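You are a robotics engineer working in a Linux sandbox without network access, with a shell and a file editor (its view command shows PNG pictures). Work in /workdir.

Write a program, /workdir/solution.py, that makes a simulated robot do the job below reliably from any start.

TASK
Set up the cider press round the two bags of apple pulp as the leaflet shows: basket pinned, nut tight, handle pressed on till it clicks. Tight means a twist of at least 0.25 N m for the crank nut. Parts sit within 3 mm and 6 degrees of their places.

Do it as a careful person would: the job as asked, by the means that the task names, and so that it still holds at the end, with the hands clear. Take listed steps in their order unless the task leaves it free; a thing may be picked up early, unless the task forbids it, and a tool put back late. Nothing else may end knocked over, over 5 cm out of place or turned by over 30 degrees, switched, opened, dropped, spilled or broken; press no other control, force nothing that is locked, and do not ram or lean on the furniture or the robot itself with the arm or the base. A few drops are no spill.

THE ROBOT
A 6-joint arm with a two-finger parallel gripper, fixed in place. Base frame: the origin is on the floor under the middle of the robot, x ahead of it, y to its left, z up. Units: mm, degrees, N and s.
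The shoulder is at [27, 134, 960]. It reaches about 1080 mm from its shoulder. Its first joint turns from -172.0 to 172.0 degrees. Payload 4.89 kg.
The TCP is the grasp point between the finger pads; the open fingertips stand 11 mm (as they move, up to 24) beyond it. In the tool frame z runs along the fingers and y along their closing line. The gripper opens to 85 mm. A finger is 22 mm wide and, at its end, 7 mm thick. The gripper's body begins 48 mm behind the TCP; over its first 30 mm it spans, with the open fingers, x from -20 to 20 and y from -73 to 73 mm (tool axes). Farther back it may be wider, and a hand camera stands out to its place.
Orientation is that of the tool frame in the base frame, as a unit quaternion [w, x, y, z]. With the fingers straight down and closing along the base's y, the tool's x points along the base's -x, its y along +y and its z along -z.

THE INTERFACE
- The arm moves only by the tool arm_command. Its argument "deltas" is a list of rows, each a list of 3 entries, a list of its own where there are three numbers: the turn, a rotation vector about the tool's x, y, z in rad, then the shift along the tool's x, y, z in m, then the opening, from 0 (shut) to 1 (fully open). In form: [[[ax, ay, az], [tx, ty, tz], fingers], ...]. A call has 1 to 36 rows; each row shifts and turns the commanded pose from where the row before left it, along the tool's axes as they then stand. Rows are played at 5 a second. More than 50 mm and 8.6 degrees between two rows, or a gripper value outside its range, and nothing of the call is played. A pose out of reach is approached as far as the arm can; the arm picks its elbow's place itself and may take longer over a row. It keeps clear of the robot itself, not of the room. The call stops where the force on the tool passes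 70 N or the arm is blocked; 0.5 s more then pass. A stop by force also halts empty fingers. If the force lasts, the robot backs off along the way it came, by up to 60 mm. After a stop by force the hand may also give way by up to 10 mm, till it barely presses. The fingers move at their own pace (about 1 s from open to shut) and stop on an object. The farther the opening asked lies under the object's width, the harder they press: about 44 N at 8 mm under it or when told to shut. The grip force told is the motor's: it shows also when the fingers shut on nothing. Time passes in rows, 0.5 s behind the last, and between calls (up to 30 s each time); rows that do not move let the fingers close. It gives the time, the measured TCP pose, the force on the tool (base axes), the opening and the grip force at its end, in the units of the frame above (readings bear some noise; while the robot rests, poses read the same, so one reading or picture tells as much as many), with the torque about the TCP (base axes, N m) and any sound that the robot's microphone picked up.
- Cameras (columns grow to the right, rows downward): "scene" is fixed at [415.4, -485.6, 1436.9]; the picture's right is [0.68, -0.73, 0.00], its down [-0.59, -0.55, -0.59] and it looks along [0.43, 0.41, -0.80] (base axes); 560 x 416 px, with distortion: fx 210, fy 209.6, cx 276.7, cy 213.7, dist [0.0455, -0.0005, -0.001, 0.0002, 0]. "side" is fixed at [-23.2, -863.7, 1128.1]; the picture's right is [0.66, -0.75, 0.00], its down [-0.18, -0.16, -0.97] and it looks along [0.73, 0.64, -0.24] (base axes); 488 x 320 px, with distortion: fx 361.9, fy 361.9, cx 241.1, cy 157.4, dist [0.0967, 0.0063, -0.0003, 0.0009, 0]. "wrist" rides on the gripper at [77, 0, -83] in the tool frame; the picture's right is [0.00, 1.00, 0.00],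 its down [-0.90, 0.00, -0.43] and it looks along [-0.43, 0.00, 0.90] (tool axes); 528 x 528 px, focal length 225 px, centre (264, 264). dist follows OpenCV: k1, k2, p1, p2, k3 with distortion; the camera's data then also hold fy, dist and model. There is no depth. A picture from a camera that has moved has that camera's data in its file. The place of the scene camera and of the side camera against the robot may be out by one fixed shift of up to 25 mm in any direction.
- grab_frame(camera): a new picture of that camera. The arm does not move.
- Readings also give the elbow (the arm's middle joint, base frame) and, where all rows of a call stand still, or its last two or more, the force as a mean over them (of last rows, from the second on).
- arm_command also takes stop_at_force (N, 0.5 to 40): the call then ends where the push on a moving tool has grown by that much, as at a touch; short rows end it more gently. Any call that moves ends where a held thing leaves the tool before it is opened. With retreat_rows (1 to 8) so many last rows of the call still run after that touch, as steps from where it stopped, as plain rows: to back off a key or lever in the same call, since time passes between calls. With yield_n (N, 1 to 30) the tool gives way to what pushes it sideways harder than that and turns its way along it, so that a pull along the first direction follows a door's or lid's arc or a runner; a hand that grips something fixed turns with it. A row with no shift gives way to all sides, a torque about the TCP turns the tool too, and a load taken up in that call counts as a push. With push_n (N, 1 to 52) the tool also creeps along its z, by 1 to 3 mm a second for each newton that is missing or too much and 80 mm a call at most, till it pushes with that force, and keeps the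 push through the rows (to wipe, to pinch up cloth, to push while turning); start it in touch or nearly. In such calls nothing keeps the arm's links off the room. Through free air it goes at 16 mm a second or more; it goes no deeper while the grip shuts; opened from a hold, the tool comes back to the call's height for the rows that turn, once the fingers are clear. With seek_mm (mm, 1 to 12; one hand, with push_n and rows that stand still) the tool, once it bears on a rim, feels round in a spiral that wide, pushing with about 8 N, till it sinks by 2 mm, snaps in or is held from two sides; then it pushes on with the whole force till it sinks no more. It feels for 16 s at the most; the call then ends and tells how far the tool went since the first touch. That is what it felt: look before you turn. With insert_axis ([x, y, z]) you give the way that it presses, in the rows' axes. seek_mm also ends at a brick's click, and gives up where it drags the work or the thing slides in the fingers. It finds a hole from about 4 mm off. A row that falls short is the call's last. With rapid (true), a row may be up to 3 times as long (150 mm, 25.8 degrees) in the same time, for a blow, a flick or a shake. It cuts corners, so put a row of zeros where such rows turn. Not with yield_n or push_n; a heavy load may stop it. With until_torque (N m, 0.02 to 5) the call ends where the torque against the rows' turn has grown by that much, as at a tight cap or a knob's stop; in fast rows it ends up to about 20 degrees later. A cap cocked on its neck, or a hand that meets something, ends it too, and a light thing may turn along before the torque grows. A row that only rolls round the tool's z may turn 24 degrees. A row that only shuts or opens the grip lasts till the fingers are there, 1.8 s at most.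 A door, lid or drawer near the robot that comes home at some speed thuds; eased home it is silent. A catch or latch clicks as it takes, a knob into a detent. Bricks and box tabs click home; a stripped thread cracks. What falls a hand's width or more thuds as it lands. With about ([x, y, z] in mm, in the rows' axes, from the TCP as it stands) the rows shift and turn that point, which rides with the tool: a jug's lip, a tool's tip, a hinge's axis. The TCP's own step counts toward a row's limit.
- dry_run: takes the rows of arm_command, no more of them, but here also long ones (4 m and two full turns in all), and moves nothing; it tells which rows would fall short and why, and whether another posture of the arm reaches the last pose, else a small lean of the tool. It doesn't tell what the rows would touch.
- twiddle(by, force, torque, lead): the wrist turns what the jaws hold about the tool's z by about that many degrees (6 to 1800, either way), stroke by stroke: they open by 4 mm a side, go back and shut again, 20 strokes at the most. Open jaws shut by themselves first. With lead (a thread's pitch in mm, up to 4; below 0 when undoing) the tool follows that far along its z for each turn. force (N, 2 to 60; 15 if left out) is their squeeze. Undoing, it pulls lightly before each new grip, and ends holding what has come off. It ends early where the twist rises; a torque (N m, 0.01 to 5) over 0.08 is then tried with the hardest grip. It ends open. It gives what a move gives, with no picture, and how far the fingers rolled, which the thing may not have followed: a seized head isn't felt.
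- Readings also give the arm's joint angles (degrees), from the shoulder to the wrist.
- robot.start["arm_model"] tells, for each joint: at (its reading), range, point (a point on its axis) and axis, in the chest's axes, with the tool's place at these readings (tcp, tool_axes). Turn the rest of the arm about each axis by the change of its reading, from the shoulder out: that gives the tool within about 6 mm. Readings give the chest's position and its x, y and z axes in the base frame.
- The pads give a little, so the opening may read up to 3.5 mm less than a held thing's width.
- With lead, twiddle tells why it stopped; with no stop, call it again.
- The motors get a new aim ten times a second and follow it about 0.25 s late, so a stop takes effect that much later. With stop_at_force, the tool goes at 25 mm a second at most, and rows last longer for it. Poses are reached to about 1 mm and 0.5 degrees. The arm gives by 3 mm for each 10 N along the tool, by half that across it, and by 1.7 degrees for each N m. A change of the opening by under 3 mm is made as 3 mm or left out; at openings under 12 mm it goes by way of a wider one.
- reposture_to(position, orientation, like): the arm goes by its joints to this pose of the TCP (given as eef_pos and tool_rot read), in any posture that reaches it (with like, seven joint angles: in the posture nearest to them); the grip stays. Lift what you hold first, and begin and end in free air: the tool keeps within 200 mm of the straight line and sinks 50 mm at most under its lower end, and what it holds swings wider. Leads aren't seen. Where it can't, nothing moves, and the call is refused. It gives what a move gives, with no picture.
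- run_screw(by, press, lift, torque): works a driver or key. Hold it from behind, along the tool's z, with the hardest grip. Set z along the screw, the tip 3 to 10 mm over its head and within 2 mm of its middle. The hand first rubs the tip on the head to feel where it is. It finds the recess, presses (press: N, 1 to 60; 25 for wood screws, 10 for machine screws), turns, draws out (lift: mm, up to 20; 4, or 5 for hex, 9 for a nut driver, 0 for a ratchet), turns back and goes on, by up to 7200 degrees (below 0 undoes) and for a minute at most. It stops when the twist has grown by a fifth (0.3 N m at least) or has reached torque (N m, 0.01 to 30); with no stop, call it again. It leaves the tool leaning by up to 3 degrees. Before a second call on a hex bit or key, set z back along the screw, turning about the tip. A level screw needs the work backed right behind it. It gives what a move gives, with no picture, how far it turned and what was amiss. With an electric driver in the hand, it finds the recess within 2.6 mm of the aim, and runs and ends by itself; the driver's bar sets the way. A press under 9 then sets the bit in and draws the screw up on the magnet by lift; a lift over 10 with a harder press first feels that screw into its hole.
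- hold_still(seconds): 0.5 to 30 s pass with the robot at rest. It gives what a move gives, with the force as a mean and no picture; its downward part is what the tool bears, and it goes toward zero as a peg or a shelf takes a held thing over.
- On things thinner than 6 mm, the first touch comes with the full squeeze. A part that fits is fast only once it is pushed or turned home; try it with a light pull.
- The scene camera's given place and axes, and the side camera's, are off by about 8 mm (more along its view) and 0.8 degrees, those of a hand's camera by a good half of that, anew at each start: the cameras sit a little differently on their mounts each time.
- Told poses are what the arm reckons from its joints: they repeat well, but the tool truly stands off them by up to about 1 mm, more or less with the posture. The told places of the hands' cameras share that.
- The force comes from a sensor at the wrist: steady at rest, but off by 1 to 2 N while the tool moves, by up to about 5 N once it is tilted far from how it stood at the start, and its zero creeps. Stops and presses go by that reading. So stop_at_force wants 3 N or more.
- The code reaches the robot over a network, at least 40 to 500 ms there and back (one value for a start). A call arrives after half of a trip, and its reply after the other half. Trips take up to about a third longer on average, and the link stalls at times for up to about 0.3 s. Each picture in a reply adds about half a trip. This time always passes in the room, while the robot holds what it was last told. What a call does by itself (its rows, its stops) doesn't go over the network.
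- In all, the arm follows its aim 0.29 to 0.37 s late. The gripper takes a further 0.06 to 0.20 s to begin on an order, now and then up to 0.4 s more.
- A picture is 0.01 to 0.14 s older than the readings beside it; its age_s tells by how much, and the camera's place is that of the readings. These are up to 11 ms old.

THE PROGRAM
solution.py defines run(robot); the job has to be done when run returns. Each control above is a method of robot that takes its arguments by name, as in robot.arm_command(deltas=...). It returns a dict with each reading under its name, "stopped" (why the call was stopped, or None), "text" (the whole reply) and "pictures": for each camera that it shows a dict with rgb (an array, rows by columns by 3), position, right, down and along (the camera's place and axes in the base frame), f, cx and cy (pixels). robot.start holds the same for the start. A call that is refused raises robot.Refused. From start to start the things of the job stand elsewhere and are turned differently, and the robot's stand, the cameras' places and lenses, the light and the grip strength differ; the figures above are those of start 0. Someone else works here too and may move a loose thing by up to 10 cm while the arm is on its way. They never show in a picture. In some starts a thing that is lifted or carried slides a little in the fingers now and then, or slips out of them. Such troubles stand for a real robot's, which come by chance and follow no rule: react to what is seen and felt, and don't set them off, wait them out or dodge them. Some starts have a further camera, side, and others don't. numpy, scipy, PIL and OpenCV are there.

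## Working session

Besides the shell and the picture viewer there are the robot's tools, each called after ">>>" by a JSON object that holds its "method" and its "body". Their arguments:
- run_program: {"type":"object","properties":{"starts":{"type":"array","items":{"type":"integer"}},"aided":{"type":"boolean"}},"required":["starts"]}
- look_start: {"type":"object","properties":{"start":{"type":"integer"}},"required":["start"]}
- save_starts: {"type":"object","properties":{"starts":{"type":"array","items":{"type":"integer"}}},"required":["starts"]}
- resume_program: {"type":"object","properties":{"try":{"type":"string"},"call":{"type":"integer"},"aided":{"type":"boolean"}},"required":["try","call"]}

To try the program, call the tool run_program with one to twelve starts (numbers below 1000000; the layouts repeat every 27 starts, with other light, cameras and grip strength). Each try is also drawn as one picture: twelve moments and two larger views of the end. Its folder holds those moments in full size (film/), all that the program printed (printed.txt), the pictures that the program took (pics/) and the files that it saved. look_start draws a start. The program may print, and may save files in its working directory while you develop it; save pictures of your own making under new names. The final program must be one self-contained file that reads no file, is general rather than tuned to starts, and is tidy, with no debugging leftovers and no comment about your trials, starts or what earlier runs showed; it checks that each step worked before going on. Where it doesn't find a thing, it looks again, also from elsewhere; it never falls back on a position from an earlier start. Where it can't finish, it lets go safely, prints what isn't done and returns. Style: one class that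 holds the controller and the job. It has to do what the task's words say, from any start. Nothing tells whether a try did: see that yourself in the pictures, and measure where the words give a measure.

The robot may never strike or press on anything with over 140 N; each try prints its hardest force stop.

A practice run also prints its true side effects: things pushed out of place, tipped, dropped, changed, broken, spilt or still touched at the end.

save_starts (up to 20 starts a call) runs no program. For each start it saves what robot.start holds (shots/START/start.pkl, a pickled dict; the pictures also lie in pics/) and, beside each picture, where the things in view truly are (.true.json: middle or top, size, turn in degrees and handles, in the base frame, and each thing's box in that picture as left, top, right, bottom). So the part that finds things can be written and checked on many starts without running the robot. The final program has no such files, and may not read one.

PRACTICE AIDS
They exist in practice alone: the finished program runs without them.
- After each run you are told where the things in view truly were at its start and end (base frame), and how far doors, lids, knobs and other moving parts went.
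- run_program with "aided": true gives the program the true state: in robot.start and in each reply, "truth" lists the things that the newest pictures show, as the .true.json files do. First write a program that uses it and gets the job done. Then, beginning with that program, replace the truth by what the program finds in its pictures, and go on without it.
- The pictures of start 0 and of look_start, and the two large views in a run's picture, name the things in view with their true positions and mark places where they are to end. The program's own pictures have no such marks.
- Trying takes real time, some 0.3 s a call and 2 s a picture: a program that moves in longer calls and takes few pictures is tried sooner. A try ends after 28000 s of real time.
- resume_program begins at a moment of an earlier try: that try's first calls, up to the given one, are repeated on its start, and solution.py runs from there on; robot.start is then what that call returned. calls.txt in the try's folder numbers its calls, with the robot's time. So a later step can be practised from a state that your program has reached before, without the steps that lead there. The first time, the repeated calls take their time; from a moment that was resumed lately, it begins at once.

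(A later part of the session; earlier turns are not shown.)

```bash
cd /workdir && cat src/e_reach.py
```

```text
# ---------------------------------------------------------------- reach and room

SHOULDER = np.array([60.0, 0.0, 960.0])  # where the first two axes meet
STRETCH, ROLL = 812.0, 170.0
TIGHT, NEAR, CLEAR, WIDE = 1, 5, 8, 13  # margins round things in a height map


def wrist(position, z):
    """For a TCP position and tool direction: the wrist's centre, its middle axis, the arm plane's normal,
    and how far the two long links are stretched."""
    centre = position - 242 * z
    x, y, height = centre - SHOULDER
    first = math.atan2(y, x) - math.asin(134 / max(math.hypot(x, y), 134))
    c, s = math.cos(first), math.sin(first)
    axis = np.array([-z[2] * c, -z[2] * s, z[0] * c + z[1] * s])
    axis /= math.sqrt(axis @ axis)
    return centre, axis, np.array([-s, c, 0]), math.hypot((x - 100 * axis[0]) * c + (y - 100 * axis[1]) * s, height - 100 * axis[2])


def roll_of(tool):
    axis = wrist(tool[:3, 3], tool[:3, 2])[1]
    return math.degrees(math.atan2(axis @ tool[:3, 1], -axis @ tool[:3, 0]))


def strain(tool):
    """What a pose costs in lean and in nearness to the arm's limits; infinite where it can't be had."""
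    if tool[2, 2] > -0.4:
        return np.inf
    stretch, roll = wrist(tool[:3, 3], tool[:3, 2])[3], abs(roll_of(tool))
    if not 200 < stretch < STRETCH or roll > ROLL:
        return np.inf
    return 3 * (1 + tool[2, 2]) + (max(0, stretch - 770) / 35) ** 2 + (roll / 250) ** 2 + max(0, roll - 155) / 10


def stance(tool):
    """A pose as bearing, radius, height, outward and sideways tilt, and the last joint's angle."""
    x, y, _ = tool[:3, 3] - SHOULDER
    bearing = heading((x, y))
    return np.r_[bearing, math.hypot(x, y), tool[2, 3], (turn("z", -bearing) @ tool)[:2, 2], roll_of(tool)]


def posture(bearing, radius, height, out, side, roll):
    swing = turn("z", bearing)
    position = apply(swing, (radius, 0, height)) + SHOULDER * (1, 1, 0)
    z = apply(swing, (out, side, -math.sqrt(1 - out * out - side * side)))
    x = -wrist(position, z)[1]
    return frame(np.array([x, np.cross(z, x), z]).T, position) @ turn("z", roll)


def within_reach(way):
    """A stance, drawn in toward the robot till the arm reaches it."""
    way = np.array(way, float)
    while way[1] > 300 and wrist(*posture(*way)[:3, [3, 2]].T)[3] > STRETCH - 2:
        way[1] -= 3
    return way


@lru_cache(None)
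def hand_points(opening):
    """Surface points of the fingers, as far out as they come when they shut, and of the housing."""
    pads = [box(-11, 11, s * opening / 2, s * (opening / 2 + 7), fingertip(opening) - 38, fingertip(max(0, opening - 12)) - 0.3)
            for s in (-1, 1)]
    return np.vstack([skin(pads, 2.2), skin(finger_solids(opening)[2:], 6)]), skin(housing_solids(), 9)


BALL = unit([(math.cos(a), math.sin(a), z) for a in np.arange(10) * np.pi / 5 for z in (0, -0.8)] + [(0, 0, -1)])


def arm_points(tool):
    """Points on the underside of the wrist and of the forearm's outer part."""
    centre, axis, normal, _ = wrist(tool[:3, 3], tool[:3, 2])
    fore = centre - 100 * axis - 127 * normal
    corners = np.array([centre + 80 * tool[:3, 2], centre, centre - 100 * axis, fore, fore + 0.4 * (SHOULDER - fore)])
    along = np.linspace(0, 4, 25)
    middles = np.array([np.interp(along, range(5), c) for c in corners.T]).T
    return (middles[:, None] + 52 * BALL).reshape(-1, 3)


def height_map(scene, table, fence=np.array([[0, 0, -1.0]])):
    """The things' tops on a 1 mm grid, widened by each of the margins, and the lines that bound the known ground."""
    points = np.vstack([apply(pose, shape.fine) for shape, pose in scene])
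    corner = points[:, :2].min(0) - 20
    cells = np.round(points[:, :2] - corner).astype(int)
    top, levels = np.full(cells.max(0) + 20, table, np.float32), {}
    np.maximum.at(top, tuple(cells.T), points[:, 2].astype(np.float32))
    for margin in range(1, WIDE + 1):
        top = cv2.dilate(top, cv2.getStructuringElement(cv2.MORPH_CROSS if margin % 2 else cv2.MORPH_RECT, (3, 3)))
        if margin in (TIGHT, NEAR, CLEAR, WIDE):
            levels[margin] = top
    return SimpleNamespace(corner=corner - 0.5, levels=levels, last=np.array(top.shape) - 1, fence=fence, efforts={})


def intrusion(heights, margin, points):
    """How far the points would have to rise to be above everything."""
    i, j = np.clip((points[:, :2] - heights.corner).astype(int), 0, heights.last).T
    return float(np.max(heights.levels[margin][i, j] - points[:, 2]))


def headroom(tool, opening, heights, load=None):
    """How far the tool has to rise for the hand, its load (points in the tool's frame) and the arm to travel freely."""
    points = np.vstack(hand_points(round(opening)) + (() if load is None else (load,)))
    return 14 + max(intrusion(heights, CLEAR, apply(tool, points)), intrusion(heights, WIDE, arm_points(tool)) - 8)


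def effort(tool, opening, heights, load=None):
    """What it costs to bring the hand straight down to a pose; infinite if it would touch something."""
    key = (opening, *np.round(tool[:3, 1:] * (30, 30, 2)).ravel())
    if key not in heights.efforts:
        heights.efforts[key] = strain(tool)
        if np.isfinite(heights.efforts[key]):
            heights.efforts[key] += crowding(tool, opening, heights)
        if np.isfinite(heights.efforts[key]):
            heights.efforts[key] += 0.3 * strain(raised(tool, max(20, headroom(tool, opening, heights, load))))
    return heights.efforts[key]


def crowding(tool, opening, heights):
    fingers, housing = (apply(tool, points) for points in hand_points(round(opening)))
    if intrusion(heights, TIGHT, fingers) > -0.3 or intrusion(heights, NEAR, housing) > -4:
        return np.inf
    links = arm_points(tool)
    arm, astray = intrusion(heights, WIDE, links), np.max(links[:150, :2] @ heights.fence[:, :2].T + heights.fence[:, 2])
    if arm > -3:
        return np.inf
    return (0.7 * (intrusion(heights, NEAR, fingers) > 0) + 0.3 * (intrusion(heights, WIDE, fingers) > 0)
            + 0.7 * (intrusion(heights, WIDE, housing) > -10) + 0.7 * (arm > -20) + max(0, astray - 100) / 60)


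def route(start, goal, opening, heights, load):
    """Poses from start to goal round the robot's axis, lifted over what is in the way. A load is kept low."""
    a, b = stance(start), stance(goal)
    span = np.abs(b - a) / (500 / max(a[1], b[1]), 10, np.inf, 0.035, 0.035, 4)
    way = np.linspace(a, b, int(span.max()) + 2)
    need = np.full(len(way), max(a[2], b[2]) if load is None else min(a[2], b[2]))
    for _ in range(3):
        need = np.maximum(need, [w[2] + headroom(posture(*w), opening, heights, load) for w in way])
        wide = maximum_filter1d(need, 5)
        way[:, 2] = np.minimum(np.maximum.accumulate(wide), np.maximum.accumulate(wide[::-1])[::-1])
        drawn = np.array([within_reach(w) for w in way])
        if np.array_equal(drawn, way):
            break
        way = drawn
    dense = [start]
    for pose in [posture(*w) for w in way] + [goal]:
        rise = pose[2, 3] - dense[-1][2, 3]
        corner = raised(dense[-1], rise) if rise > 0 else raised(pose, -rise)
        if abs(rise) > 8 and np.isfinite(strain(corner)):
            dense += between(dense[-1], corner, 8, 3.5)
        dense += between(dense[-1], pose, 8, 3.5)
    poses = [start]
    for pose, beyond in zip(dense[1:], dense[2:]):
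        if distance(poses[-1], beyond) > (40 if load is None else 28) or angle_between(poses[-1], beyond) > 8:
            poses.append(pose)
    return poses[1:] + [goal]


def grasps(kind, pose, table, makeshift=False):
    """The ways to take a thing that lies so: the tool's pose in its frame, width, opening and cost."""
    own, found = height_map([(kind.shape, pose)], table), []
    for at, across, width, depth, cost in kind.grips[0] + (kind.grips[1] if makeshift else []):
        at, across = apply(pose, at), pose[:3, :3] @ across
        depth, slope = min(depth, at[2] - table - 1.4), abs(across[2])
        if slope > (0.7 if makeshift else 0.12) or depth < 1:
            continue
        down = unit(across * across[2] - (0, 0, 1))
        for y, lean in product((across, -across), range(-60, 61, 5)):
            tool = frame(np.array([np.cross(y, down), y, down]).T) @ turn("y", -lean)
            tool[:3, 3] = at - tool[:3, :3] @ pad_contact(lean, depth, width)
            for spare, extra in ((14, 0), (8, 0.5)) if slope < 0.3 else ((24, 0), (16, 0.5)):
                opening = min(85, width + spare)
                fingers, housing = (apply(tool, points) for points in hand_points(round(opening)))
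                if intrusion(own, TIGHT, fingers) < -0.3 and intrusion(own, NEAR, housing) < -4:
                    found.append(SimpleNamespace(tool=inv(pose) @ tool, width=width, opening=opening, cost=cost + extra + 3 * slope))
    return found


def pad_contact(lean, depth, width):
    """The middle of the level line across a leaning pad that lies so far above its lowest corner."""
    s, c = abs(math.sin(math.radians(lean))), math.cos(math.radians(lean))
    back, aside = (0, 11 - depth / s) if depth < 22 * s else ((depth - 22 * s) / c, -11)
    return np.array([math.copysign((11 + aside) / 2, lean), 0, fingertip(width) - (depth / c + back) / 2])
```

```bash
cd /workdir && cat src/f_press.py
```

```text
# ---------------------------------------------------------------- the controller and the job

SPINS = [turn("z", a) for a in range(0, 360, 15)]
FRONT = turn("z", 180)
STOPOVER = 2.5  # what it costs to put a part down on the way and take it anew


def make_goal(place, landings, mouth=0, early=4, base=None, kind=None, label=None):
    """Where to put a thing: a place (in its base's frame, if it has one), the poses about it in which the
    thing may be let go, with their costs, the height at which it begins to fit closely, and how early it
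    may come to rest. The leaflet's steps also name a kind of part, and hold the thing once it is there."""
    return SimpleNamespace(place=place, landings=landings, mouth=mouth, early=early, base=base, kind=kind, label=label, thing=None)


def landings(offsets=((0, 0, 0),), spins=SPINS[:1], tilts=(0,)):
    ways = [(np.linalg.norm(offset) / 8 + tilt / 5, shift(*offset) @ turn("x", tilt) @ spin)
            for offset, tilt, spin in product(offsets, tilts, spins)]
    return sorted(ways, key=lambda way: way[0])


DROPPED_IN = landings([(0, 0, z) for z in (3, 6, 9, 12)], SPINS)


def leaflet_steps():
    def step(kind, label, x, z, spin, ways, mouth, early=2.5):
        return make_goal(shift(x, 0, z) @ spin, ways, mouth, early, None, kind, label)

    back, exact, any_turn = np.eye(4), landings(), landings(spins=SPINS)
    bag = landings([(0, y, 0) for y in (0, 3, 6, 9, 12)], tilts=(0, 5, 10))
    pin_height = PAN_FLOOR + EYE_TOP - PIN_SHAFT
    return [
        step("grid", "drain grid", 0, PAN_FLOOR, back, any_turn + DROPPED_IN, SPINDLE_TOP - PAN_FLOOR),
        step("bag", "back bag", 0, GRID_TOP, back, bag, 14),
        step("bag", "front bag", 0, GRID_TOP, FRONT, bag, 14),
        step("black half", "black basket half", 0, PAN_FLOOR, back, exact, 10),
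        step("red half", "red basket half", 0, PAN_FLOOR, FRONT, exact, 10),
        step("pin", "left pin", -EYE_X, pin_height, back, DROPPED_IN, PIN_SHAFT),
        step("pin", "right pin", EYE_X, pin_height, back, DROPPED_IN, PIN_SHAFT),
        step("board", "back board", 0, BAG_TOP, back, exact, 10),
        step("board", "front board", 0, BAG_TOP, FRONT, exact, 10),
        step("block", "left block", -BLOCK_X, BOARD_TOP, back, landings(spins=SPINS[::12]), 3, 4),
        step("block", "right block", BLOCK_X, BOARD_TOP, back, landings(spins=SPINS[::12]), 3, 4),
        step("plate", "thrust plate", 0, BLOCK_TOP, back, any_turn, SPINDLE_TOP - BLOCK_TOP),
        step("nut", "crank nut", 0, SPINDLE_TOP - 3, back, any_turn, 3, 4),
        step("handle", "crank handle", PEG_X, ARM_TOP, back, any_turn, PEG_TOP - ARM_TOP, 6)]


class CiderPress:
    """Drives the arm, keeps track of the things on the table, and works through the leaflet."""

    class Unfinished(Exception):
        """A step can't be done."""

    class Slipped(Exception):
        """The held thing has left the fingers."""

    def __init__(self, robot):
        self.robot, self.kit, self.steps = robot, make_kit(), leaflet_steps()
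        self.read(robot.start)
        self.aim, self.jaws, self.clicks = self.tool, 85.0, 0
        self.mount, self.table, self.middle = np.eye(4), None, None
        self.area, self.background = np.zeros((0, 1, 2)), None
        self.things, self.pan, self.held, self.maps = [], None, None, {}

    # ------------------------------------------------------------ moving

    def read(self, reply):
        w, x, y, z = reply["tool_rot"]
        self.reply, self.tool = reply, frame(Rotation.from_quat([x, y, z, w]).as_matrix(), reply["eef_pos"])

    def play(self, poses, **options):
        """Runs through the poses; tells whether the arm got to the last without a stop."""
        for first in range(0, len(poses), 36):
            rows = []
            for pose in poses[first:first + 36]:
                step, self.aim = inv(self.aim) @ pose, pose
                rows.append([Rotation.from_matrix(step[:3, :3]).as_rotvec().tolist(), (step[:3, 3] / 1000).tolist(), self.jaws / 85])
            self.read(self.robot.arm_command(deltas=rows, **options))
            self.clicks += any(sound in str(self.reply.get("heard")) for sound in ("snap", "click"))
            if self.reply["stopped"]:
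                self.aim = self.tool
            if self.held is not None and self.reply["opening"] < self.held.width - 3.5:
                raise self.Slipped
            if self.reply["stopped"]:
                return False
        return True

    def set_jaws(self, opening):
        self.jaws = float(np.clip(opening, 0, 85))
        self.play([self.aim])

    def glide(self, goal, step=20):
        """A straight move through free air, corrected once if it ends off its goal."""
        return self.play(between(self.aim, goal, step) + [goal]) and self.settle()

    def settle(self):
        goal = self.aim
        if distance(self.tool, goal) < 1.6 and angle_between(self.tool, goal) < 1:
            return True
        self.aim = self.tool
        return self.play(between(self.aim, goal, 10) + [goal])

    def trim(self, goal):
        """Works off what the arm stands sideways of a goal."""
        for _ in range(2):
            error = goal[:2, 3] - self.tool[:2, 3]
            if 0.7 < np.linalg.norm(error) < 3:
                self.play([shift(*error, 0.4) @ self.aim] * 2)

    def feel(self, goal, force, slow=6):
        """A straight move that ends at a touch and creeps over its last mm; tells whether nothing was touched."""
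        poses = between(self.aim, goal, 1.2, 1)
        fast = max(0, len(poses) - round(slow / 1.2))
        return self.play(poses[:fast][::-4][::-1] + poses[fast:], stop_at_force=force)

    def travel(self, goal):
        """Goes to the goal over whatever stands between; after a stop, once more from higher up."""
        for _ in range(2):
            if self.play(route(self.aim, goal, self.jaws, self.heights(self.held), self.load()) + [goal]) and self.settle():
                return
            NOTE("TRAVEL STOPPED")
            self.glide(self.above(self.aim, 80))
        raise self.Unfinished("the arm's way is blocked")

    def above(self, tool, least):
        """The pose over the tool's from which it can travel."""
        rise = max(least, headroom(tool, self.jaws, self.heights(self.held), self.load()))
        return posture(*within_reach(stance(raised(tool, rise))))

    # ------------------------------------------------------------ what is where

    def scene(self, *without):
        return [(t.kind.shape, t.pose) for t in self.things if t.pose is not None and all(t is not w for w in without)]

    def heights(self, without=None):
        scene = self.scene(without)
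        key = b"".join(pose.tobytes() for _, pose in scene)
        if key not in self.maps:
            self.maps = dict(list(self.maps.items())[-1:])
            ground = np.vstack([apply(pose, shape.vertices)[:, :2] for shape, pose in scene] + [self.area[:, 0], [(0, 400), (0, -400)]])
            self.maps[key] = height_map(scene, self.table, ConvexHull(ground).equations)
        return self.maps[key]

    def load(self):
        return None if self.held is None else apply(self.held.in_hand, self.held.kind.shape.coarse)

    def add(self, name, pose=None):
        self.things.append(SimpleNamespace(kind=self.kit[name], pose=pose, step=None, misses=[]))
        return self.things[-1]

    def lies_flat(self, thing):
        return gap(thing.kind.shape, thing.pose, resting(thing.kind, thing.pose, self.table)) < 3

    def from_spindle(self, thing):
        return np.linalg.norm(apply(thing.pose, thing.kind.shape.middle)[:2] - self.pan.pose[:2, 3])

    # ------------------------------------------------------------ looking

    def look(self):
        pic = make_picture(self.robot.grab_frame(camera="wrist")["pictures"]["wrist"], self.reply["opening"], self.mount)
        self.tool = pic.told @ inv(CAMERA)
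        if self.held is not None:
            self.held.pose = self.tool @ self.held.in_hand
        return pic

    def view(self, bearing, radius, height, yaw=0, lean=0):
        """Takes a picture from high over the table."""
        tool = shift(*SHOULDER[:2], height) @ turn("z", bearing) @ shift(radius, 0, 0) @ pointing(yaw, lean)
        goal = posture(*within_reach(stance(tool)))
        heights = self.heights(self.held) if self.things else height_map([(self.kit["pin"].shape, np.eye(4))], 0)
        self.play(route(self.aim, goal, self.jaws, heights, self.load()) + [goal])
        return self.look()

    def circle(self, point, away):
        """Takes pictures of a point from several sides."""
        pics, side = [], 1 if roll_of(self.aim) > 0 else -1
        for yaw, lean in ((-110, -5), (-55, 20), (0, -15), (55, 20), (110, -5)):
            tool = pointing(heading(point - SHOULDER) + side * yaw, lean)
            tool[:3, 3] = point - apply(tool @ CAMERA, (0, away / 12, away))
            goal = self.above(tool, 0)
            if distance(goal, tool) < away / 2 and np.isfinite(strain(goal)):
                self.travel(goal)
                pics.append(self.look())
        return pics

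    def find_pan(self):
        """Looks round for the pan; its size in the picture tells the table's height."""
        kind, best = self.kit["pan"], (0, None)
        bearing, _, height = stance(self.tool)[:3]
        side = 1 if bearing > 0 else -1
        for bearing in side * np.array([40, 0, -40, -80, 80, 20, -20]):
            pic = self.view(bearing, 600, max(height, 1130))
            paint(pic, 0, on_plane(pic, pic.centre, 0))
            for level in range(560, 940, 25):
                best = max([best] + suspects(pic, kind.shape, kind.rests, level, [], 2), key=lambda guess: guess[0])
            if best[0] > 1.2:
                break
        if best[0] < 0.9:
            raise self.Unfinished("the press pan isn't to be seen")
        self.pan, self.table, self.middle = self.add("pan", best[1]), best[1][2, 3], best[1][:3, 3]

    def recalibrate(self, pics, reaches):
        parts = [t for t in self.things if t.pose is not None and t.kind.name != "leaflet"]
        self.mount, rise = calibrate(pics, parts, self.mount, reaches)
        self.table += rise

    def survey(self):
        """Finds the pan, the leaflet and every part, and calibrates the camera on them."""
        self.find_pan()
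        bearing, radius = stance(frame(pointing(0)[:3, :3], self.pan.pose[:3, 3]))[:2]
        side = 1 if stance(self.tool)[0] > bearing else -1
        near, far, height = max(420, radius - 230), radius + 20, self.table + 340
        ring = [(40, near, 0, 0), (14, near, 0, 0), (-14, near, 0, 0), (-40, near, 0, 0), (-42, far, 0, 0), (-21, far, 40, 0),
                (-8, radius - 110, 10, 28), (8, radius - 110, -10, 28), (21, far, -40, 0), (42, far, 0, 0)]
        pics = [self.view(bearing + side * swing, reach, height, side * yaw, lean) for swing, reach, yaw, lean in ring]
        self.recalibrate(pics, (16, 16, 16, 12, 12, 12, 8, 8, 8, 6, 6, 6, 4, 4, 3))
        self.refit_pan(pics, [self.pan.pose @ spin for spin in SPINS])
        self.recalibrate(pics, (6, 4, 4, 3))
        points = landmarks(pics[3:])
        count, pose = leaflet_pose(points[np.linalg.norm(points - self.pan.pose[:3, 3], axis=1) < 600], self.table)
        if count > 30:
            self.add("leaflet", pose)
        for name, kind in list(self.kit.items())[2:]:
            for _ in range(kind.count):
                self.add(name)
        self.search(pics, ("red half", "black half", "grid", "bag", "board", "plate", "nut"))
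        self.recalibrate(pics, (6, 6, 4, 4, 3, 3))
        self.search(pics, self.kit)
        pics += self.circle(apply(self.pan.pose, (0, 0, 50)), 240)
        self.search(pics, self.kit)
        self.recalibrate(pics, (4, 4, 3, 3, 2, 2))
        self.background = learn_palettes(pics, self.scene())
        outline = np.vstack([apply(pose, shape.vertices)[:, :2] for shape, pose in self.scene()])
        self.area = cv2.convexHull(outline.astype(np.float32))
        missing = [t for t in self.things if t.pose is None and t.kind.name != "stand"]
        if missing:
            self.relocate(missing)

    def lost(self, name):
        return [t for t in self.things if t.kind.name == name and t.pose is None]

    def search(self, pics, names):
        """Looks in the pictures for lost things of these kinds that lie flat on the table."""
        for pic in pics:
            paint(pic, self.table, self.middle)
        for name in filter(self.lost, names):
            kind, scene, count = self.kit[name], self.scene(), len(self.lost(name))
            guesses = [g for pic in pics for g in suspects(pic, kind.shape, kind.rests, self.table, scene, count + 3)]
            self.identify(pics, kind, guesses, 4 * count + 5, ON_TABLE)

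    def search_anyhow(self, pics, kind):
        """Looks in the pictures for a lost thing that may lie any way up, also on the press."""
        low, high = self.area.min((0, 1)) - 80, self.area.max((0, 1)) + 80
        cell = np.clip(kind.shape.radius / 4, 6, 10)
        region = np.mgrid[low[0]:high[0]:cell, low[1]:high[1]:cell, self.table + 5:self.table + 210:cell].reshape(3, -1).T
        region = region[(region[:, 2] < self.table + 90) | (np.linalg.norm(region[:, :2] - self.pan.pose[:2, 3], axis=1) < 150)]
        support = colour_support(pics, kind.shape, self.scene(), self.background, self.table)
        self.identify(pics, kind, hunt(support, kind.shape, region), 16, ANYHOW)

    def identify(self, pics, kind, guesses, most, stiffness):
        """Fits the best of the guesses, and gives the poses that hold up to the lost things of their kind."""
        tried, found, scene, shape = [], [], self.scene(), kind.shape
        for score, guess in sorted(guesses, key=lambda g: -g[0]):
            guess = guess if shape.round else righted(kind, guess)
            within = np.linalg.norm(guess[:2, 3] - SHOULDER[:2]) < 1150
            if within and len(tried) < most and all(gap(shape, guess, other) > 5 for other in tried):
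                tried.append(guess)
                pose, quality, count = fit(pics, shape, guess, stiffness, scene, (8, 6, 6, 4, 3, 3))
                quality *= min(1, count / (0.2 * len(shape.points)))
                painted = paint_match(pics, shape, pose, scene)
                NOTE("cand", kind.name, "%.2f" % score, apply(pose, shape.middle).round(), pose[2, :3].round(2), "q %.2f p %.2f" % (quality, painted)) if quality > 0.36 and stiffness is ANYHOW else 0
                if quality > 0.42 and painted > 0.35:
                    found.append((quality * (1 + painted), pose))
        for merit, pose in sorted(found, key=lambda f: -f[0]):
            if self.lost(kind.name) and not overlaps(shape, pose, self.scene()):
                self.lost(kind.name)[0].merit = merit
                self.lost(kind.name)[0].pose = righted(kind, pose) if stiffness is ANYHOW else pose

    # ------------------------------------------------------------ planning

    def place_of(self, goal):
        """Where a goal is now, in the base frame."""
        if goal.kind is None:
            return goal.place if goal.base is None else goal.base.pose @ goal.place
        if goal.kind == "handle":
            return self.steps[-2].thing.pose @ goal.place
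        halves = [step.thing for step in self.steps[3:5] if step.thing is not None]
        if goal.kind == "pin" and halves:
            eyes = [apply(inv(self.pan.pose) @ half.pose, [(x, 0, 0) for x in (-EYE_X, EYE_X)]) for half in halves]
            eye = np.mean([pair[np.argmax(pair[:, 0] * goal.place[0, 3])] for pair in eyes], 0)
            return self.pan.pose @ shift(*eye[:2], goal.place[2, 3])
        return self.pan.pose @ goal.place

    def best_landing(self, thing, in_hand, width, goal):
        """The cost and the landing that suit the arm best when the thing is held so."""
        heights, load, best = self.heights(thing), apply(in_hand, thing.kind.shape.coarse), (np.inf, None)
        place, back = self.place_of(goal), inv(in_hand)
        for cost, landing in goal.landings:
            if cost < best[0]:
                tool = place @ landing @ back
                if goal.kind == "nut":
                    cost += np.inf if tool[2, 2] > -0.998 or width < NUT_HUB else abs(roll_of(tool) + 140) / 200
                cost += effort(tool, max(14, width + 6), heights, load)
                if cost < best[0]:
                    best = (cost, landing)
        return best

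    def best_grasp(self, thing, options, goal, limit=np.inf):
        """The cost and the cheapest of the grasps that take the thing to the goal."""
        heights, best = self.heights(thing), (limit, None)
        for cost, grasp in sorted(((g.cost + strain(thing.pose @ g.tool), g) for g in options), key=lambda option: option[0]):
            if cost >= best[0]:
                break
            cost = grasp.cost + effort(thing.pose @ grasp.tool, grasp.opening, heights)
            if cost < best[0]:
                cost += self.best_landing(thing, inv(grasp.tool), grasp.width, goal)[0]
                if cost < best[0]:
                    best = (cost, grasp)
        return best

    def free_spots(self, thing):
        """Roomy spots on the table, handy for the arm, best first."""
        heights, radius = self.heights(thing), thing.kind.shape.radius
        room = cv2.distanceTransform((heights.levels[TIGHT] < self.table + 1).astype(np.uint8), cv2.DIST_L2, 5)
        spots = []
        for i, j in product(*[range(0, n, 12) for n in room.shape]):
            spot = heights.corner + (i, j)
            if room[i, j] > radius + 10 and cv2.pointPolygonTest(self.area, tuple(spot), True) > radius + 12:
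                reach, carry = np.linalg.norm(spot - SHOULDER[:2]), np.linalg.norm(spot - thing.pose[:2, 3])
                spots.append((abs(reach - 620) / 100 + carry / 400 - min(room[i, j] - radius, 80) / 30, spot))
        chosen = []
        for _, spot in sorted(spots, key=lambda s: s[0]):
            if len(chosen) < 10 and all(np.linalg.norm(spot - other) > 60 for other in chosen):
                chosen.append(spot)
        return [shift(*spot, self.table) for spot in chosen]

    def table_stops(self, thing):
        """Goals that lay the thing flat on the table."""
        rests = thing.kind.rests[::2]
        ways = landings(spins=SPINS if len(rests) == 1 else SPINS[:1])
        return [make_goal(spot @ rest, ways) for spot in self.free_spots(thing) for rest in rests]

    def stand_stops(self, thing):
        """Goals that set a pin upright in a pin stand."""
        stands = [t for t in self.things if t.kind.name == "stand" and t.pose is not None and distance(t.pose, thing.pose) > 15]
        return [make_goal(shift(0, 0, STAND_TOP - PIN_SHAFT), DROPPED_IN, PIN_SHAFT, 2.5, stand)
                for stand in stands if thing.kind.name == "pin"]

    def tipping_stops(self, thing):
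        """Goals that stand the thing on the table as nearly upright as can be, to fall flat when let go."""
        tilts = product((20, 40, 60, 90, 135, 180), (1, -1), "xy")
        ways = [(tilt / 6, spin @ lying(thing.kind.shape, turn(axis, sign * tilt))) for tilt, sign, axis in tilts for spin in SPINS[::2]]
        return [make_goal(spot, ways, early=12, label="tipped") for spot in self.free_spots(thing)[:3]]

    def plan(self, thing, step):
        """(cost, grasp, goal): a grasp that brings the thing to the step's place, or to a stopover from where
        another grasp can. With no step, any place on the table will do."""
        best, heights = (np.inf, None, None), self.heights(thing)
        for makeshift in (False, True):
            options = [g for g in grasps(thing.kind, thing.pose, self.table, makeshift)
                       if np.isfinite(effort(thing.pose @ g.tool, g.opening, heights))]
            for grasp, miss in product(options, thing.misses):
                grasp.cost += distance(grasp.tool, miss) < 8 and angle_between(grasp.tool, miss) < 18
            if step is not None:
                best = (*self.best_grasp(thing, options, step), step)
            for stops_for in (self.table_stops, self.stand_stops) if step is not None else (self.table_stops,):
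                if options and best[0] > STOPOVER + 1:
                    best = self.best_stopover(thing, options, stops_for(thing), step, best)
            if best[1] is not None:
                return best
        if options and not self.lies_flat(thing):
            best = self.best_stopover(thing, options, self.tipping_stops(thing), None, best)
        return best

    def best_stopover(self, thing, options, stops, step, best):
        """Improves on a plan by way of one of the stops, in all of which the thing lies alike."""
        heights, second = self.heights(thing), []
        for grasp in grasps(thing.kind, self.place_of(stops[0]), self.table) if stops and step is not None else ():
            grasp.cost += self.best_landing(thing, inv(grasp.tool), grasp.width, step)[0]
            if STOPOVER + grasp.cost < best[0]:
                second.append(grasp)
        for stop in stops:
            onward = (g.cost + effort(self.place_of(stop) @ g.tool, g.opening, heights) for g in second)
            onward = STOPOVER + min(onward, default=0 if step is None else np.inf)
            if onward < best[0]:
                cost, grasp = self.best_grasp(thing, options, stop, best[0] - onward - 0.1)
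                if grasp is not None:
                    best = (cost + onward, grasp, stop)
        return best
```

```bash
cd /workdir && cat src/g_handle.py
```

```text
    # ------------------------------------------------------------ keeping track

    def unseat(self, thing):
        if thing.step is not None:
            thing.step.thing = thing.step = None

    def relocate(self, lost):
        """Looks for things that aren't where they were: first round their last place, then all over."""
        NOTE("relocate", [t.kind.name for t in lost])
        point = np.r_[(self.middle if lost[0].pose is None else lost[0].pose[:3, 3])[:2], self.table + 60]
        for thing in lost:
            self.unseat(thing)
            thing.pose = None
        self.jaws = 85.0
        for tries, pics in enumerate(self.search_views(point)):
            self.search(pics, self.kit)
            for thing in lost:
                if thing.pose is None and thing.kind.shape.palette is not None and tries and len(pics) > 1:
                    self.search_anyhow(pics, thing.kind)
            if not any(self.lost(thing.kind.name) for thing in lost):
                NOTE("found", [(tries, apply(inv(self.pan.pose) @ t.pose, t.kind.shape.middle), t.pose[2, :3].round(2)) for t in lost])
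                return
        NOTE("not found")

    def search_views(self, point):
        """Sets of pictures, each taken when the one before hasn't helped."""
        bearing, radius = stance(frame(pointing(0)[:3, :3], point))[:2]
        yield [self.view(bearing + swing, max(380, radius - back), self.table + 290) for swing, back in ((-7, 90), (7, 20))]
        yield self.circle(point, 360)
        yield self.circle(apply(self.pan.pose, (0, 0, 100)), 300)
        bearing = heading(self.middle - SHOULDER)
        for side in (1, -1):
            yield [self.view(bearing + side * swing, reach, self.table + 340, 0, lean)
                   for swing, reach, lean in ((0, 520, 0), (20, 520, 0), (42, 520, 0), (42, 760, 0), (24, 760, 10), (6, 760, 10))]

    def confirm(self, thing, pic):
        """Checks in a picture that the thing and its loose neighbours lie where they were; finds them again if not."""
        paint(pic, self.table, self.middle)
        lost = []
        for other in [thing] + [t for t in self.things[1:] if t is not thing and t.pose is not None and t.step is None]:
            if other.kind.name != "leaflet" and distance(other.pose, thing.pose) < 250:
                shape, scene = other.kind.shape, self.scene(other)
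                pose, quality, count = fit([pic], shape, other.pose, ON_TABLE, scene, (5, 4, 3, 3))
                merit = quality * paint_match([pic], shape, pose, scene)
                NOTE("confirm", other.kind.name, "%.2f %.2f" % (quality, merit), count, "%.1f" % gap(shape, pose, other.pose))
                if other is thing and merit > 0.2 and quality > 0.33 and gap(shape, pose, thing.pose) < 5:
                    thing.pose = pose
                elif other is thing or (count > 0.15 * len(shape.points) and merit < 0.12):
                    lost.append(other)
        if lost:
            self.relocate(lost)
        return not lost

    def regard(self, pic):
        """Finds how the held thing sits in the fingers; tells whether it has slid."""
        thing, axes = self.held, self.tool[:3, :3]
        shape, scene, before = thing.kind.shape, self.scene(thing), self.tool @ thing.gripped
        firm, loose = freedom((1, 0.4, 1), (0.7, 1, 0.7), axes), freedom((2, 0.5, 2), (1.5, 4, 1.5), axes)
        pads = self.tool @ shift(0, 0, fingertip(thing.width) - 6)
        pose, quality, _, slid = refit([pic], shape, before, firm, loose, scene)
        if quality < 0.75 * thing.quality:
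            ways = product((0, 4, 9), (0, -8, 8, -18, 18), (0, -4, 4) if shape.radius > 55 else (0,))
            guesses = [raised(pads @ turn("y", swing) @ turn("z", spin) @ inv(pads) @ before, -sink) for sink, swing, spin in ways]
            pose, quality, _, slid = refit([pic], shape, before, firm, loose, scene, guesses)
        change = inv(pads) @ pose @ inv(before) @ pads
        NOTE("in hand %.2f (%.2f; %d)" % (quality, thing.quality, slid), _, change[:3, 3], np.degrees(Rotation.from_matrix(change[:3, :3]).as_rotvec()))
        if quality < 0.3:
            return False
        thing.pose, thing.in_hand, thing.quality = pose, inv(self.tool) @ pose, quality
        slid = distance(change, np.eye(4)) > 2.2 or angle_between(change, np.eye(4)) > 4
        if slid:
            thing.gripped = thing.in_hand
        return slid

    def follow(self, base, pics):
        """Refits the pan or a stand; tells whether it may still be there."""
        shape = base.kind.shape
        pose, quality, count = fit(pics, shape, base.pose, freedom((1, 1, 0.1), (0.05, 0.05, 1)), self.scene(base), (4, 3, 2, 2))
        NOTE(base.kind.name, "%.2f" % quality, count, (inv(base.pose) @ pose)[:3, 3], "%.2f" % heading((inv(base.pose) @ pose)[:, 0]))
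        if quality > 0.3 and count > 0.1 * len(shape.points):
            self.carry_along(base, pose)
        return quality > 0.2 or count < 40

    def refit_pan(self, pics, guesses):
        fits = [fit(pics, self.pan.kind.shape, guess, ON_TABLE, (), (10, 7, 5, 3)) for guess in guesses]
        NOTE("turned", np.array([100 * t[1] for t in fits[:24]]).round())
        self.carry_along(self.pan, max(fits, key=lambda f: f[1])[0])

    def carry_along(self, base, pose):
        """Notes a new pose of the pan or a stand; the parts on the pan go with it."""
        before, base.pose = base.pose, shift(*pose[:2, 3], self.table) @ turn("z", heading(pose[:, 0]))
        for thing in self.things:
            if base is self.pan and thing.step is not None and thing is not self.held:
                thing.pose = base.pose @ inv(before) @ thing.pose

    def misfit(self, step):
        """A step's part's offset from its place, and the angle by which it is turned or tilted."""
        off, shape = inv(self.place_of(step)) @ step.thing.pose, step.thing.kind.shape
        spin = 0 if shape.round or step.kind == "nut" else wrapped(heading(off[:, 0]), 180 if step.kind == "block" else 360)
        return apply(off, shape.middle) - shape.middle, max(abs(spin), np.degrees(np.arccos(min(1, off[2, 2]))))

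    def inspect(self, step):
        """Refits a part that has been let go at its place; gives the fit's merit."""
        thing, pic = step.thing, self.look()
        self.follow(self.pan, [pic])
        paint(pic, self.table, self.middle)
        shape, scene = thing.kind.shape, self.scene(thing)
        guess = shift(*thing.pose[:2, 3], self.place_of(step)[2, 3]) @ turn("z", heading(thing.pose[:, 0]))
        stiffness = freedom((0.7, 0.7, 4) if step.kind in ("pin", "handle") else (2, 2, 0.5), (1, 1, 3))
        thing.pose, quality, count, _ = refit([pic], shape, guess, stiffness, stiffness, scene)
        merit = quality * paint_match([pic], shape, thing.pose, scene)
        NOTE("misfit", step.label, "%.2f %.2f" % (quality, merit), count, *self.misfit(step))
        return merit if count > 20 else 0.2

    def audit(self):
        """Looks at the press from several sides. A part that has left its place is loose again."""
        NOTE("audit")
        self.jaws = 85.0
        pics = self.circle(apply(self.pan.pose, (0, 0, 90)), 280)
        if not self.follow(self.pan, pics):
            self.refit_pan(pics[:2], [shift(x, y, 0) @ self.pan.pose for x, y in product(range(-108, 109, 18), repeat=2)])
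            self.refit_pan(pics, [self.pan.pose @ spin for spin in SPINS[:3] + SPINS[-2:]])
        firm, loose, lost = freedom((1, 1, 0.3), (0.3, 0.3, 1)), freedom((4, 4, 2), (3, 3, 8)), []
        for step in [s for s in self.steps[:-2] if s.thing is not None]:
            thing = step.thing
            pose, quality, count, _ = refit(pics, thing.kind.shape, thing.pose, firm, loose, self.scene(thing))
            if count > 0.3 * len(thing.kind.shape.points):
                thing.pose = pose if quality > 0.35 else thing.pose
                offset, angle = self.misfit(step)
                NOTE("audited", step.label, "%.2f %.2f" % (quality, count / len(thing.kind.shape.points)), offset, "%.1f" % angle)
                if quality < 0.22:
                    lost.append(thing)
                elif np.linalg.norm(offset) > 2.8 or angle > 5.5:
                    NOTE("AMISS", step.label)
                    self.unseat(thing)
        if lost:
            self.relocate(lost)

    # ------------------------------------------------------------ handling

    def take(self, thing, grasp):
        """Shuts the fingers on a thing; tells whether they hold it."""
        self.jaws = 85.0
        self.travel(self.above(thing.pose @ grasp.tool, 55))
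        if not self.confirm(thing, self.look()):
            return False
        tool, shape = thing.pose @ grasp.tool, thing.kind.shape
        self.set_jaws(grasp.opening)
        self.glide(raised(tool, min(30, self.aim[2, 3] - tool[2, 3])))
        if self.feel(tool, 6, 2.4) or self.tool[2, 3] < tool[2, 3] + 2:
            pose, quality, count = fit([self.look()], shape, thing.pose, freedom((1, 1, 0.1), (0.05, 0.05, 2)), self.scene(thing), (5, 4, 3, 3))
            NOTE("at grasp %.2f" % quality, count, pose[:3, 3] - thing.pose[:3, 3], "%.1f" % angle_between(pose, thing.pose), "tool off", (inv(tool) @ self.tool)[:3, 3])
            if quality > 0.2 and gap(shape, pose, thing.pose) < 4:
                self.set_jaws(grasp.width - (4 if thing.kind.name == "bag" else 9))
                NOTE("width", grasp.width, self.reply["opening"])
                if abs(self.reply["opening"] - grasp.width) < 3:
                    self.unseat(thing)
                    centring = shift(0, -(inv(self.tool) @ pose @ grasp.tool)[1, 3], 0)
                    thing.in_hand = thing.gripped = centring @ inv(self.tool) @ pose
                    self.held, thing.pose, thing.planned, thing.width, thing.quality = thing, pose, inv(grasp.tool), grasp.width, quality
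                    return True
                self.set_jaws(grasp.opening)
        NOTE("MISSED")
        thing.misses.append(grasp.tool)
        self.glide(self.above(tool, 55))
        return False

    def lift(self):
        """Lifts the held thing clear; tells whether it is still held well enough to be carried."""
        thing = self.held
        pads, before = shift(0, 0, fingertip(thing.width) - 6), thing.in_hand
        self.glide(self.above(self.aim, 15), 8)
        self.regard(self.look())
        slid = inv(pads) @ thing.in_hand @ inv(before) @ pads
        return distance(slid, np.eye(4)) < (2.2 if thing.kind.name == "pin" else 3.5) and angle_between(slid, np.eye(4)) < 9

    def approach(self, goal):
        """Carries the held thing over its goal; gives the landing chosen, or None if there is none."""
        thing = self.held
        landing = self.best_landing(thing, thing.in_hand, thing.width, goal)[1]
        if landing is None and gap(thing.kind.shape, thing.in_hand, thing.planned) < 3:
            landing = self.best_landing(thing, thing.planned, thing.width, goal)[1]
        NOTE("no landing") if landing is None else NOTE("landing", landing[:3, 3], "%.0f" % np.degrees(np.arccos(min(1, landing[2, 2]))))
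        if landing is not None:
            self.travel(self.above(self.place_of(goal) @ landing @ inv(thing.in_hand), max(3, goal.mouth + 5 - landing[2, 3])))
        return landing

    def bring(self, goal):
        """Carries the held thing to its goal and lowers it in; tells whether it got down."""
        thing, base, landing = self.held, self.pan if goal.kind else goal.base, self.approach(goal)
        offsets = [(0, 0)] * 2 + [r * towards(a + 45 * k)[:2] for k, r in enumerate((1.3, 2.4)) for a in (0, 180, 90, 270)]
        for _ in range(16):
            if landing is None or not offsets:
                break
            pic = self.look()
            slid = self.regard(pic)
            if base is not None and not self.follow(base, [pic]):
                NOTE("BASE GONE")
                base.pose = base.pose if base is self.pan else None
                break
            if slid and goal.mouth == PIN_SHAFT:
                break
            if slid:
                landing = self.approach(goal)
                continue
            tool = shift(*offsets[0], 0) @ self.place_of(goal) @ landing @ inv(thing.in_hand)
            height, low = self.aim[2, 3] - tool[2, 3], max(3, goal.mouth + 5 - landing[2, 3])
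            self.glide(raised(tool, height))
            if height > low + 12 and self.feel(raised(tool, low), 6, 0):
                continue
            if height <= low + 12:
                self.feel(raised(tool, -0.7), 5, 4)
            NOTE("lowered", np.array(offsets[0]), self.tool[:3, 3] - tool[:3, 3])
            if self.tool[2, 3] < tool[2, 3] + goal.early:
                if goal.kind in ("board", "block"):
                    self.trim(tool)
                return True
            self.play(between(self.aim, raised(self.aim, 4), 2))
            offsets.pop(0)
        self.glide(self.above(self.aim, 5), 8)
        return False

    def let_go(self):
        """Opens the fingers a little and lifts the hand away."""
        thing, self.held = self.held, None
        thing.pose = self.tool @ thing.in_hand
        self.set_jaws(max(14, thing.width + 6))
        self.glide(raised(self.aim, 20), 5)
        self.glide(self.above(self.aim, 25))
        self.set_jaws(85)

    def leave_at(self, stop):
        """Lets go of the held thing at a stopover, and notes how it then lies."""
        thing = self.held
        self.let_go()
        if stop.base is not None:
            thing.pose = shift(*stop.base.pose[:2, 3], self.place_of(stop)[2, 3]) @ turn("z", heading(thing.pose[:, 0]))
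        elif stop.label == "tipped":
            self.relocate([thing])
        else:
            thing.pose = resting(thing.kind, thing.pose, self.table)

    def set_aside(self, *stops):
        """Puts the held thing on the table: at one of these stops if it can, else on a free spot."""
        thing = self.held
        for stops_for in (lambda _: stops, self.table_stops, self.tipping_stops):
            costed = [(self.best_landing(thing, thing.in_hand, thing.width, stop)[0], stop) for stop in stops_for(thing)]
            for cost, stop in sorted(costed, key=lambda c: c[0])[:2]:
                if np.isfinite(cost) and self.bring(stop):
                    self.leave_at(stop)
                    return
        raise self.Unfinished(f"there is no place to put the {thing.kind.name} down")

    def draw_in(self, thing):
        """Hooks both fingertips behind a thing that lies too far out to be taken, and draws it nearer.
        Tells whether there is a way to."""
        opening, shape = 30, thing.kind.shape
        own, others, points = height_map([(shape, thing.pose)], self.table), self.heights(thing), apply(thing.pose, shape.coarse)
        middle, fingers, best = apply(thing.pose, shape.middle), hand_points(opening)[0], (np.inf, None, None)
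        bearing, radius = stance(frame(pointing(0)[:3, :3], middle))[:2]
        for yaw, lean in product(bearing + np.arange(-40, 41, 8), (15, 25, 35, 45, 55) if radius > 850 else ()):
            out, tool = towards(yaw), shift(*middle) @ pointing(yaw, lean)
            tool = raised(tool, self.table + 4 - apply(tool, fingers)[:, 2].min())
            while intrusion(own, NEAR, apply(tool, fingers)) > -0.3:
                tool = shift(*2 * out) @ tool
            length, wanted = 0, max(50, radius - 860)
            while (length < wanted and intrusion(others, CLEAR, points - (length + 10) * out + (0, 0, 1)) < 0
                   and cv2.pointPolygonTest(self.area, tuple((middle - (length + 10) * out)[:2]), True) > 0
                   and np.isfinite(effort(shift(*-(length + 10) * out) @ tool, opening, others))):
                length += 10
            depth = np.ptp(points @ out)
            cost = effort(tool, opening, self.heights()) + max(0, wanted - length) / 15 + abs(yaw - bearing) / 30 + depth / 15
            if length >= 30 and cost < best[0]:
                best = (cost, tool, -length * out)
        _, tool, pull = best
        NOTE("draw in", thing.kind.name, _, pull)
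        if tool is None:
            return False
        self.jaws = 85.0
        self.travel(self.above(tool, 55))
        if self.confirm(thing, self.look()):
            self.set_jaws(opening)
            if self.feel(tool, 6, 2.4):
                self.feel(shift(*pull) @ tool, 15, 0)
                thing.pose = shift(*self.tool[:2, 3] - tool[:2, 3], 0) @ thing.pose
                self.glide(shift(*-3 * unit(pull)) @ self.aim)
            self.glide(raised(self.aim, 55))
            self.relocate([thing])
        return True

    def push_bag(self, step):
        """Slides a bag home with both fingertips against its round side."""
        opening, heights, place = 30, self.heights(step.thing), self.place_of(step)
        back, options = shift(*place[:3, 1] * (self.misfit(step)[0][1] + 4)), []
        for side, lean in product((1, -1), (0, 10, 20, -10, -20)):
            tool = place @ pointing(-90 * side, lean * side)
            edge = (-11 * side, 0, fingertip(opening) - (20 if lean < 0 else 0))
            tool[:3, 3] = apply(place, (0, 54.7, 22 if lean >= 0 else 48)) - tool[:3, :3] @ edge
            options.append((effort(tool, opening, heights) + effort(back @ tool, opening, heights) + (lean < 0), tool))
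        cost, tool = min(options, key=lambda o: o[0])
        NOTE("push bag", cost)
        if np.isfinite(cost):
            self.jaws = opening
            self.travel(self.above(back @ tool, 35))
            if self.feel(back @ tool, 5, 0):
                self.feel(tool, 8, 20)
                self.glide(back @ tool, 4)
                step.thing.pose = place
            self.glide(self.above(back @ tool, 45))
            self.set_jaws(85)

    def press_down(self, step, forces):
        """Presses on a part's top with the shut fingertips, harder each time, till it is down or has clicked.
        Tells how far its top then stands over where it should."""
        thing, place = step.thing, self.place_of(step)
        top, heights = shift(*place[:2, 3], place[2, 3] + thing.kind.shape.vertices[:, 2].max()), self.heights(thing)
        tools = [top @ pointing(yaw, lean) @ shift(11 * np.sign(lean), 0, -fingertip(0))
                 for yaw in range(0, 360, 15) for lean in (0, 10, -10, 20, -20)]
        tool = min(tools, key=lambda t: effort(raised(t, 1.5), 0, heights) + abs(roll_of(t) - roll_of(self.aim)) / 400 + 60 * (1 + t[2, 2]))
        self.jaws = 0.0
        self.travel(self.above(tool, 25))
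        self.feel(raised(tool, -5), 4, 9)
        for force in forces:
            if self.clicks if step.kind == "handle" else self.tool[2, 3] < tool[2, 3] + 1.5:
                break
            if self.tool[2, 3] < tool[2, 3] - 3.5:
                break
            if force > 40:
                self.play([self.aim] * 10, push_n=force)
            else:
                self.feel(raised(tool, -0.7 * force), force, 40)
        proud = self.tool[2, 3] - tool[2, 3]
        NOTE("pressed", self.tool[:3, 3] - tool[:3, 3])
        self.aim = self.tool
        self.glide(self.above(tool, 45))
        self.set_jaws(85)
        thing.pose = shift(*place[:3, 3]) @ turn("z", heading(thing.pose[:, 0]))
        return proud

    def regrip_nut(self, nut):
        """Opens, lifts the hand over the crank, turns back by half turns and takes the hub again."""
        back = 180 * int((roll_of(self.aim) + ROLL) / 180)
        nut.in_hand = turn("z", back) @ nut.in_hand
        low, self.held = nut.pose @ inv(nut.in_hand), None
        self.set_jaws(nut.width + 12)
        high = raised(low, 33)
        self.play(between(self.aim, high @ turn("z", back), 17) + [high @ turn("z", a) for a in range(back - 20, -1, -20)] + [high])
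        self.settle()
        down = self.feel(low, 8, 0)
        if down:
            self.set_jaws(nut.width - 12)
        self.held = nut
        if not down or abs(self.reply["opening"] - nut.width) > 3:
            raise self.Slipped

    def screw(self, nut):
        """Runs the held nut down the spindle by half turns till it is tight."""
        zero, height = self.reply["wrist_torque"][2], None
        for _ in range(24):
            start, span = self.aim, max(5, ROLL - 25 - roll_of(self.aim))
            free = self.play([start @ turn("z", a) for a in np.linspace(0, span, math.ceil(span / 8.2) + 1)[1:]], push_n=5, until_torque=0.15)
            self.aim, now = self.tool, self.tool @ nut.in_hand
            height = now[2, 3] - self.table if height is None else max(PLATE_TOP, height - PITCH * span / 360)
            NOTE("stroke", "%.0f" % span, "z %.1f %.1f" % (height, now[2, 3] - self.table))
            nut.pose = shift(*self.pan.pose[:2, 3], self.table + height) @ turn("z", heading(now[:, 0]))
            nut.in_hand = turn("z", heading(nut.in_hand[:, 0])) @ turn("x", 180) @ shift(0, 0, -fingertip(NUT_HUB) - 2)
            while not free and roll_of(self.aim) < ROLL:
                self.play([self.aim @ turn("z", 3)])
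                if self.reply["wrist_torque"][2] - zero > TIGHT_TORQUE:
                    return
            self.regrip_nut(nut)
        raise self.Unfinished("the crank nut doesn't get tight")

    def find_crank(self, nut):
        """Finds which way the crank points; tells whether the nut is down on the thrust plate."""
        pic = self.look()
        self.follow(self.pan, [pic])
        seat, stiffness = shift(*self.pan.pose[:2, 3], self.table + PLATE_TOP), freedom((0.5, 0.5, 1), (0.05, 0.05, 10))
        fits = [fit([pic], nut.kind.shape, seat @ turn("z", heading(nut.pose[:, 0]) + a), stiffness, self.scene(nut), (8, 5, 4, 3, 2, 2))
                for a in range(-32, 33, 8)]
        pose, quality, count = max(fits, key=lambda f: f[1])
        NOTE("crank %.2f" % quality, count, (inv(self.pan.pose) @ pose)[:3, 3], heading(pose[:, 0]), heading(nut.pose[:, 0]))
        nut.pose = pose
        return quality > 0.35 and abs(pose[2, 3] - seat[2, 3]) < 2.5

    # ------------------------------------------------------------ the job

    def finish(self, step, merit):
        """Nudges or presses home a part that lies at its place and was seen there with this merit.
        If it then isn't home, the step is open again."""
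        thing = step.thing
        for _ in range(3):
            offset, angle = self.misfit(step)
            if step.kind == "bag" and merit > 0.1 and 1.5 < offset[1] < 17 and abs(offset[2]) < 3:
                self.push_bag(step)
                merit = self.inspect(step)
        offset, angle = self.misfit(step)
        if step.kind == "pin":
            there = home = merit > 0.4 and offset[2] < 1.5 or -2.5 < self.press_down(step, (5, 15, 30)) < 2
        elif step.kind == "handle":
            self.press_down(step, (20, 40, 52))
            there = home = self.clicks > 0
        else:
            there, home = merit > 0.1, np.linalg.norm(offset) < 2.1 and angle < 4.5
        if not there:
            self.relocate([thing])
        elif not home:
            NOTE("NOT HOME")
            self.unseat(thing)

    def on_axis(self, thing, step, play):
        """Whether a thing stands upright within so many mm of the vertical through a step's place."""
        off = inv(self.place_of(step)) @ thing.pose
        return off[2, 2] > 0.98 and np.linalg.norm(off[:2, 3]) < play and -20 < off[2, 3] < 14

    def move(self, thing, grasp, goal):
        """Takes a thing and puts it at the goal, or else down on the table."""
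        if not self.take(thing, grasp):
            return
        origin = [make_goal(resting(thing.kind, thing.pose, self.table), landings())] if self.lies_flat(thing) else []
        if not (goal.kind == "nut" and self.on_axis(thing, goal, 2.5)):
            if not self.lift() and origin:
                NOTE("put back")
                self.set_aside(*origin)
                return
            self.clicks = 0
            if not self.bring(goal):
                thing.misses.append(grasp.tool)
                at_press = self.from_spindle(thing) < 120
                self.set_aside(*origin)
                if at_press:
                    self.audit()
                return
        if goal.kind is None:
            self.leave_at(goal)
            return
        if goal.kind == "nut":
            self.screw(thing)
        goal.thing, thing.step = thing, goal
        self.let_go()
        if goal.kind != "nut":
            self.finish(goal, self.inspect(goal))
        elif not self.find_crank(thing):
            self.relocate([thing])

    def recover(self, thing, step):
        """Finds a thing that has left the fingers, and sees what it did to the press."""
        self.held, thing.pose = None, self.tool @ thing.in_hand
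        NOTE("SLIPPED", thing.kind.name, (inv(self.pan.pose) @ thing.pose)[:3, 3])
        near = self.from_spindle(thing) < 120 + thing.kind.shape.radius
        self.set_jaws(min(85, thing.width + 10))
        self.glide(self.above(self.aim, 40))
        self.relocate([thing])
        if thing.pose is not None and step is not None and step.kind != "nut":
            if self.on_axis(thing, step, 17 if step.kind == "bag" else 3):
                step.thing, thing.step = thing, step
                self.finish(step, 1)
        if near:
            self.audit()

    def shift_one(self, things, step):
        """Moves the handiest of the things toward the step's place, or with no step to the table."""
        plans = [(*self.plan(thing, step), thing) for thing in things]
        cost, grasp, goal, thing = min(plans, key=lambda plan: plan[0])
        if grasp is not None:
            NOTE("=====", step and step.label, "cost %.1f" % cost, "lean %.0f" % np.degrees(np.arccos(min(1, -(thing.pose @ grasp.tool)[2, 2]))), "w", grasp.width, grasp.tool[:3, 3], goal is not step and (goal.label, self.place_of(goal)[:3, 3]))
            try:
                self.move(thing, grasp, goal)
            except self.Slipped:
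                self.recover(thing, step)
            return
        seated = [s.thing for s in self.steps if s.thing is not None]
        if self.from_spindle(thing) < 95 and thing.step is None and 1 < len(seated) < len(self.steps) - 1:
            NOTE("STUCK", thing.kind.name)
            self.shift_one(seated[-1:], None)
        elif not self.draw_in(thing):
            raise self.Unfinished(f"the {thing.kind.name} can't be taken where it lies")

    def advance(self, step):
        """One move toward a step: takes off what covers its place, clears what has strayed onto the press,
        or brings its part."""
        later = self.steps[[s is step for s in self.steps].index(True):]
        covers = [s.thing for s in later if s.thing is not None and step.kind not in (s.kind, "pin")]
        if covers and covers[-1].kind.name in ("nut", "handle"):
            raise self.Unfinished(f"the {step.label} has shifted under the tight nut")
        if self.lost(step.kind):
            self.relocate(self.lost(step.kind))
        loose = [t for t in self.things if t.step is None and t.pose is not None and t.kind.grips]
        strays = [t for t in loose if t.kind.name != step.kind and self.from_spindle(t) < 95]
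        parts = [t for t in loose if t.kind.name == step.kind]
        if covers or strays:
            self.shift_one(covers[-1:] or strays, None)
        elif parts:
            self.shift_one([t for t in parts if not self.lies_flat(t)] or parts, step)
        else:
            raise self.Unfinished(f"the {step.label} isn't to be found")

    def assemble(self):
        """Works at the first open step till there is none left, also after a last look at the press."""
        moves = dict.fromkeys([step.label for step in self.steps], 0)
        while todo := [step for step in self.steps if step.thing is None]:
            moves[todo[0].label] += 1
            if moves[todo[0].label] > 14:
                raise self.Unfinished(f"the {todo[0].label} can't be got into place")
            self.advance(todo[0])
            if all(step.thing is not None for step in self.steps):
                self.audit()

    def withdraw(self):
        """Puts down what the hand still holds, and takes the open hand up and away from the press."""
        with suppress(self.Unfinished, self.Slipped):
            if self.held is not None and self.from_spindle(self.held) > 15:
                self.set_aside()
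        with suppress(self.Slipped):
            if self.held is not None:
                self.feel(raised(self.aim, -200), 5, 0)
                self.let_go()
        self.held, self.jaws = None, 85.0
        if self.pan is not None:
            self.glide(self.above(self.aim, 20))
            self.view(heading(self.middle - SHOULDER), 450, self.table + 350)

    def run(self):
        try:
            self.survey()
            self.assemble()
        except (self.Unfinished, self.robot.Refused) as trouble:
            print(f"Stopped: {trouble}.")
        self.withdraw()
        undone = [step.label for step in self.steps if step.thing is None]
        print("Not in place: " + ", ".join(undone) + "." if undone else "The press is set up: basket pinned, nut tight, handle clicked on.")
```

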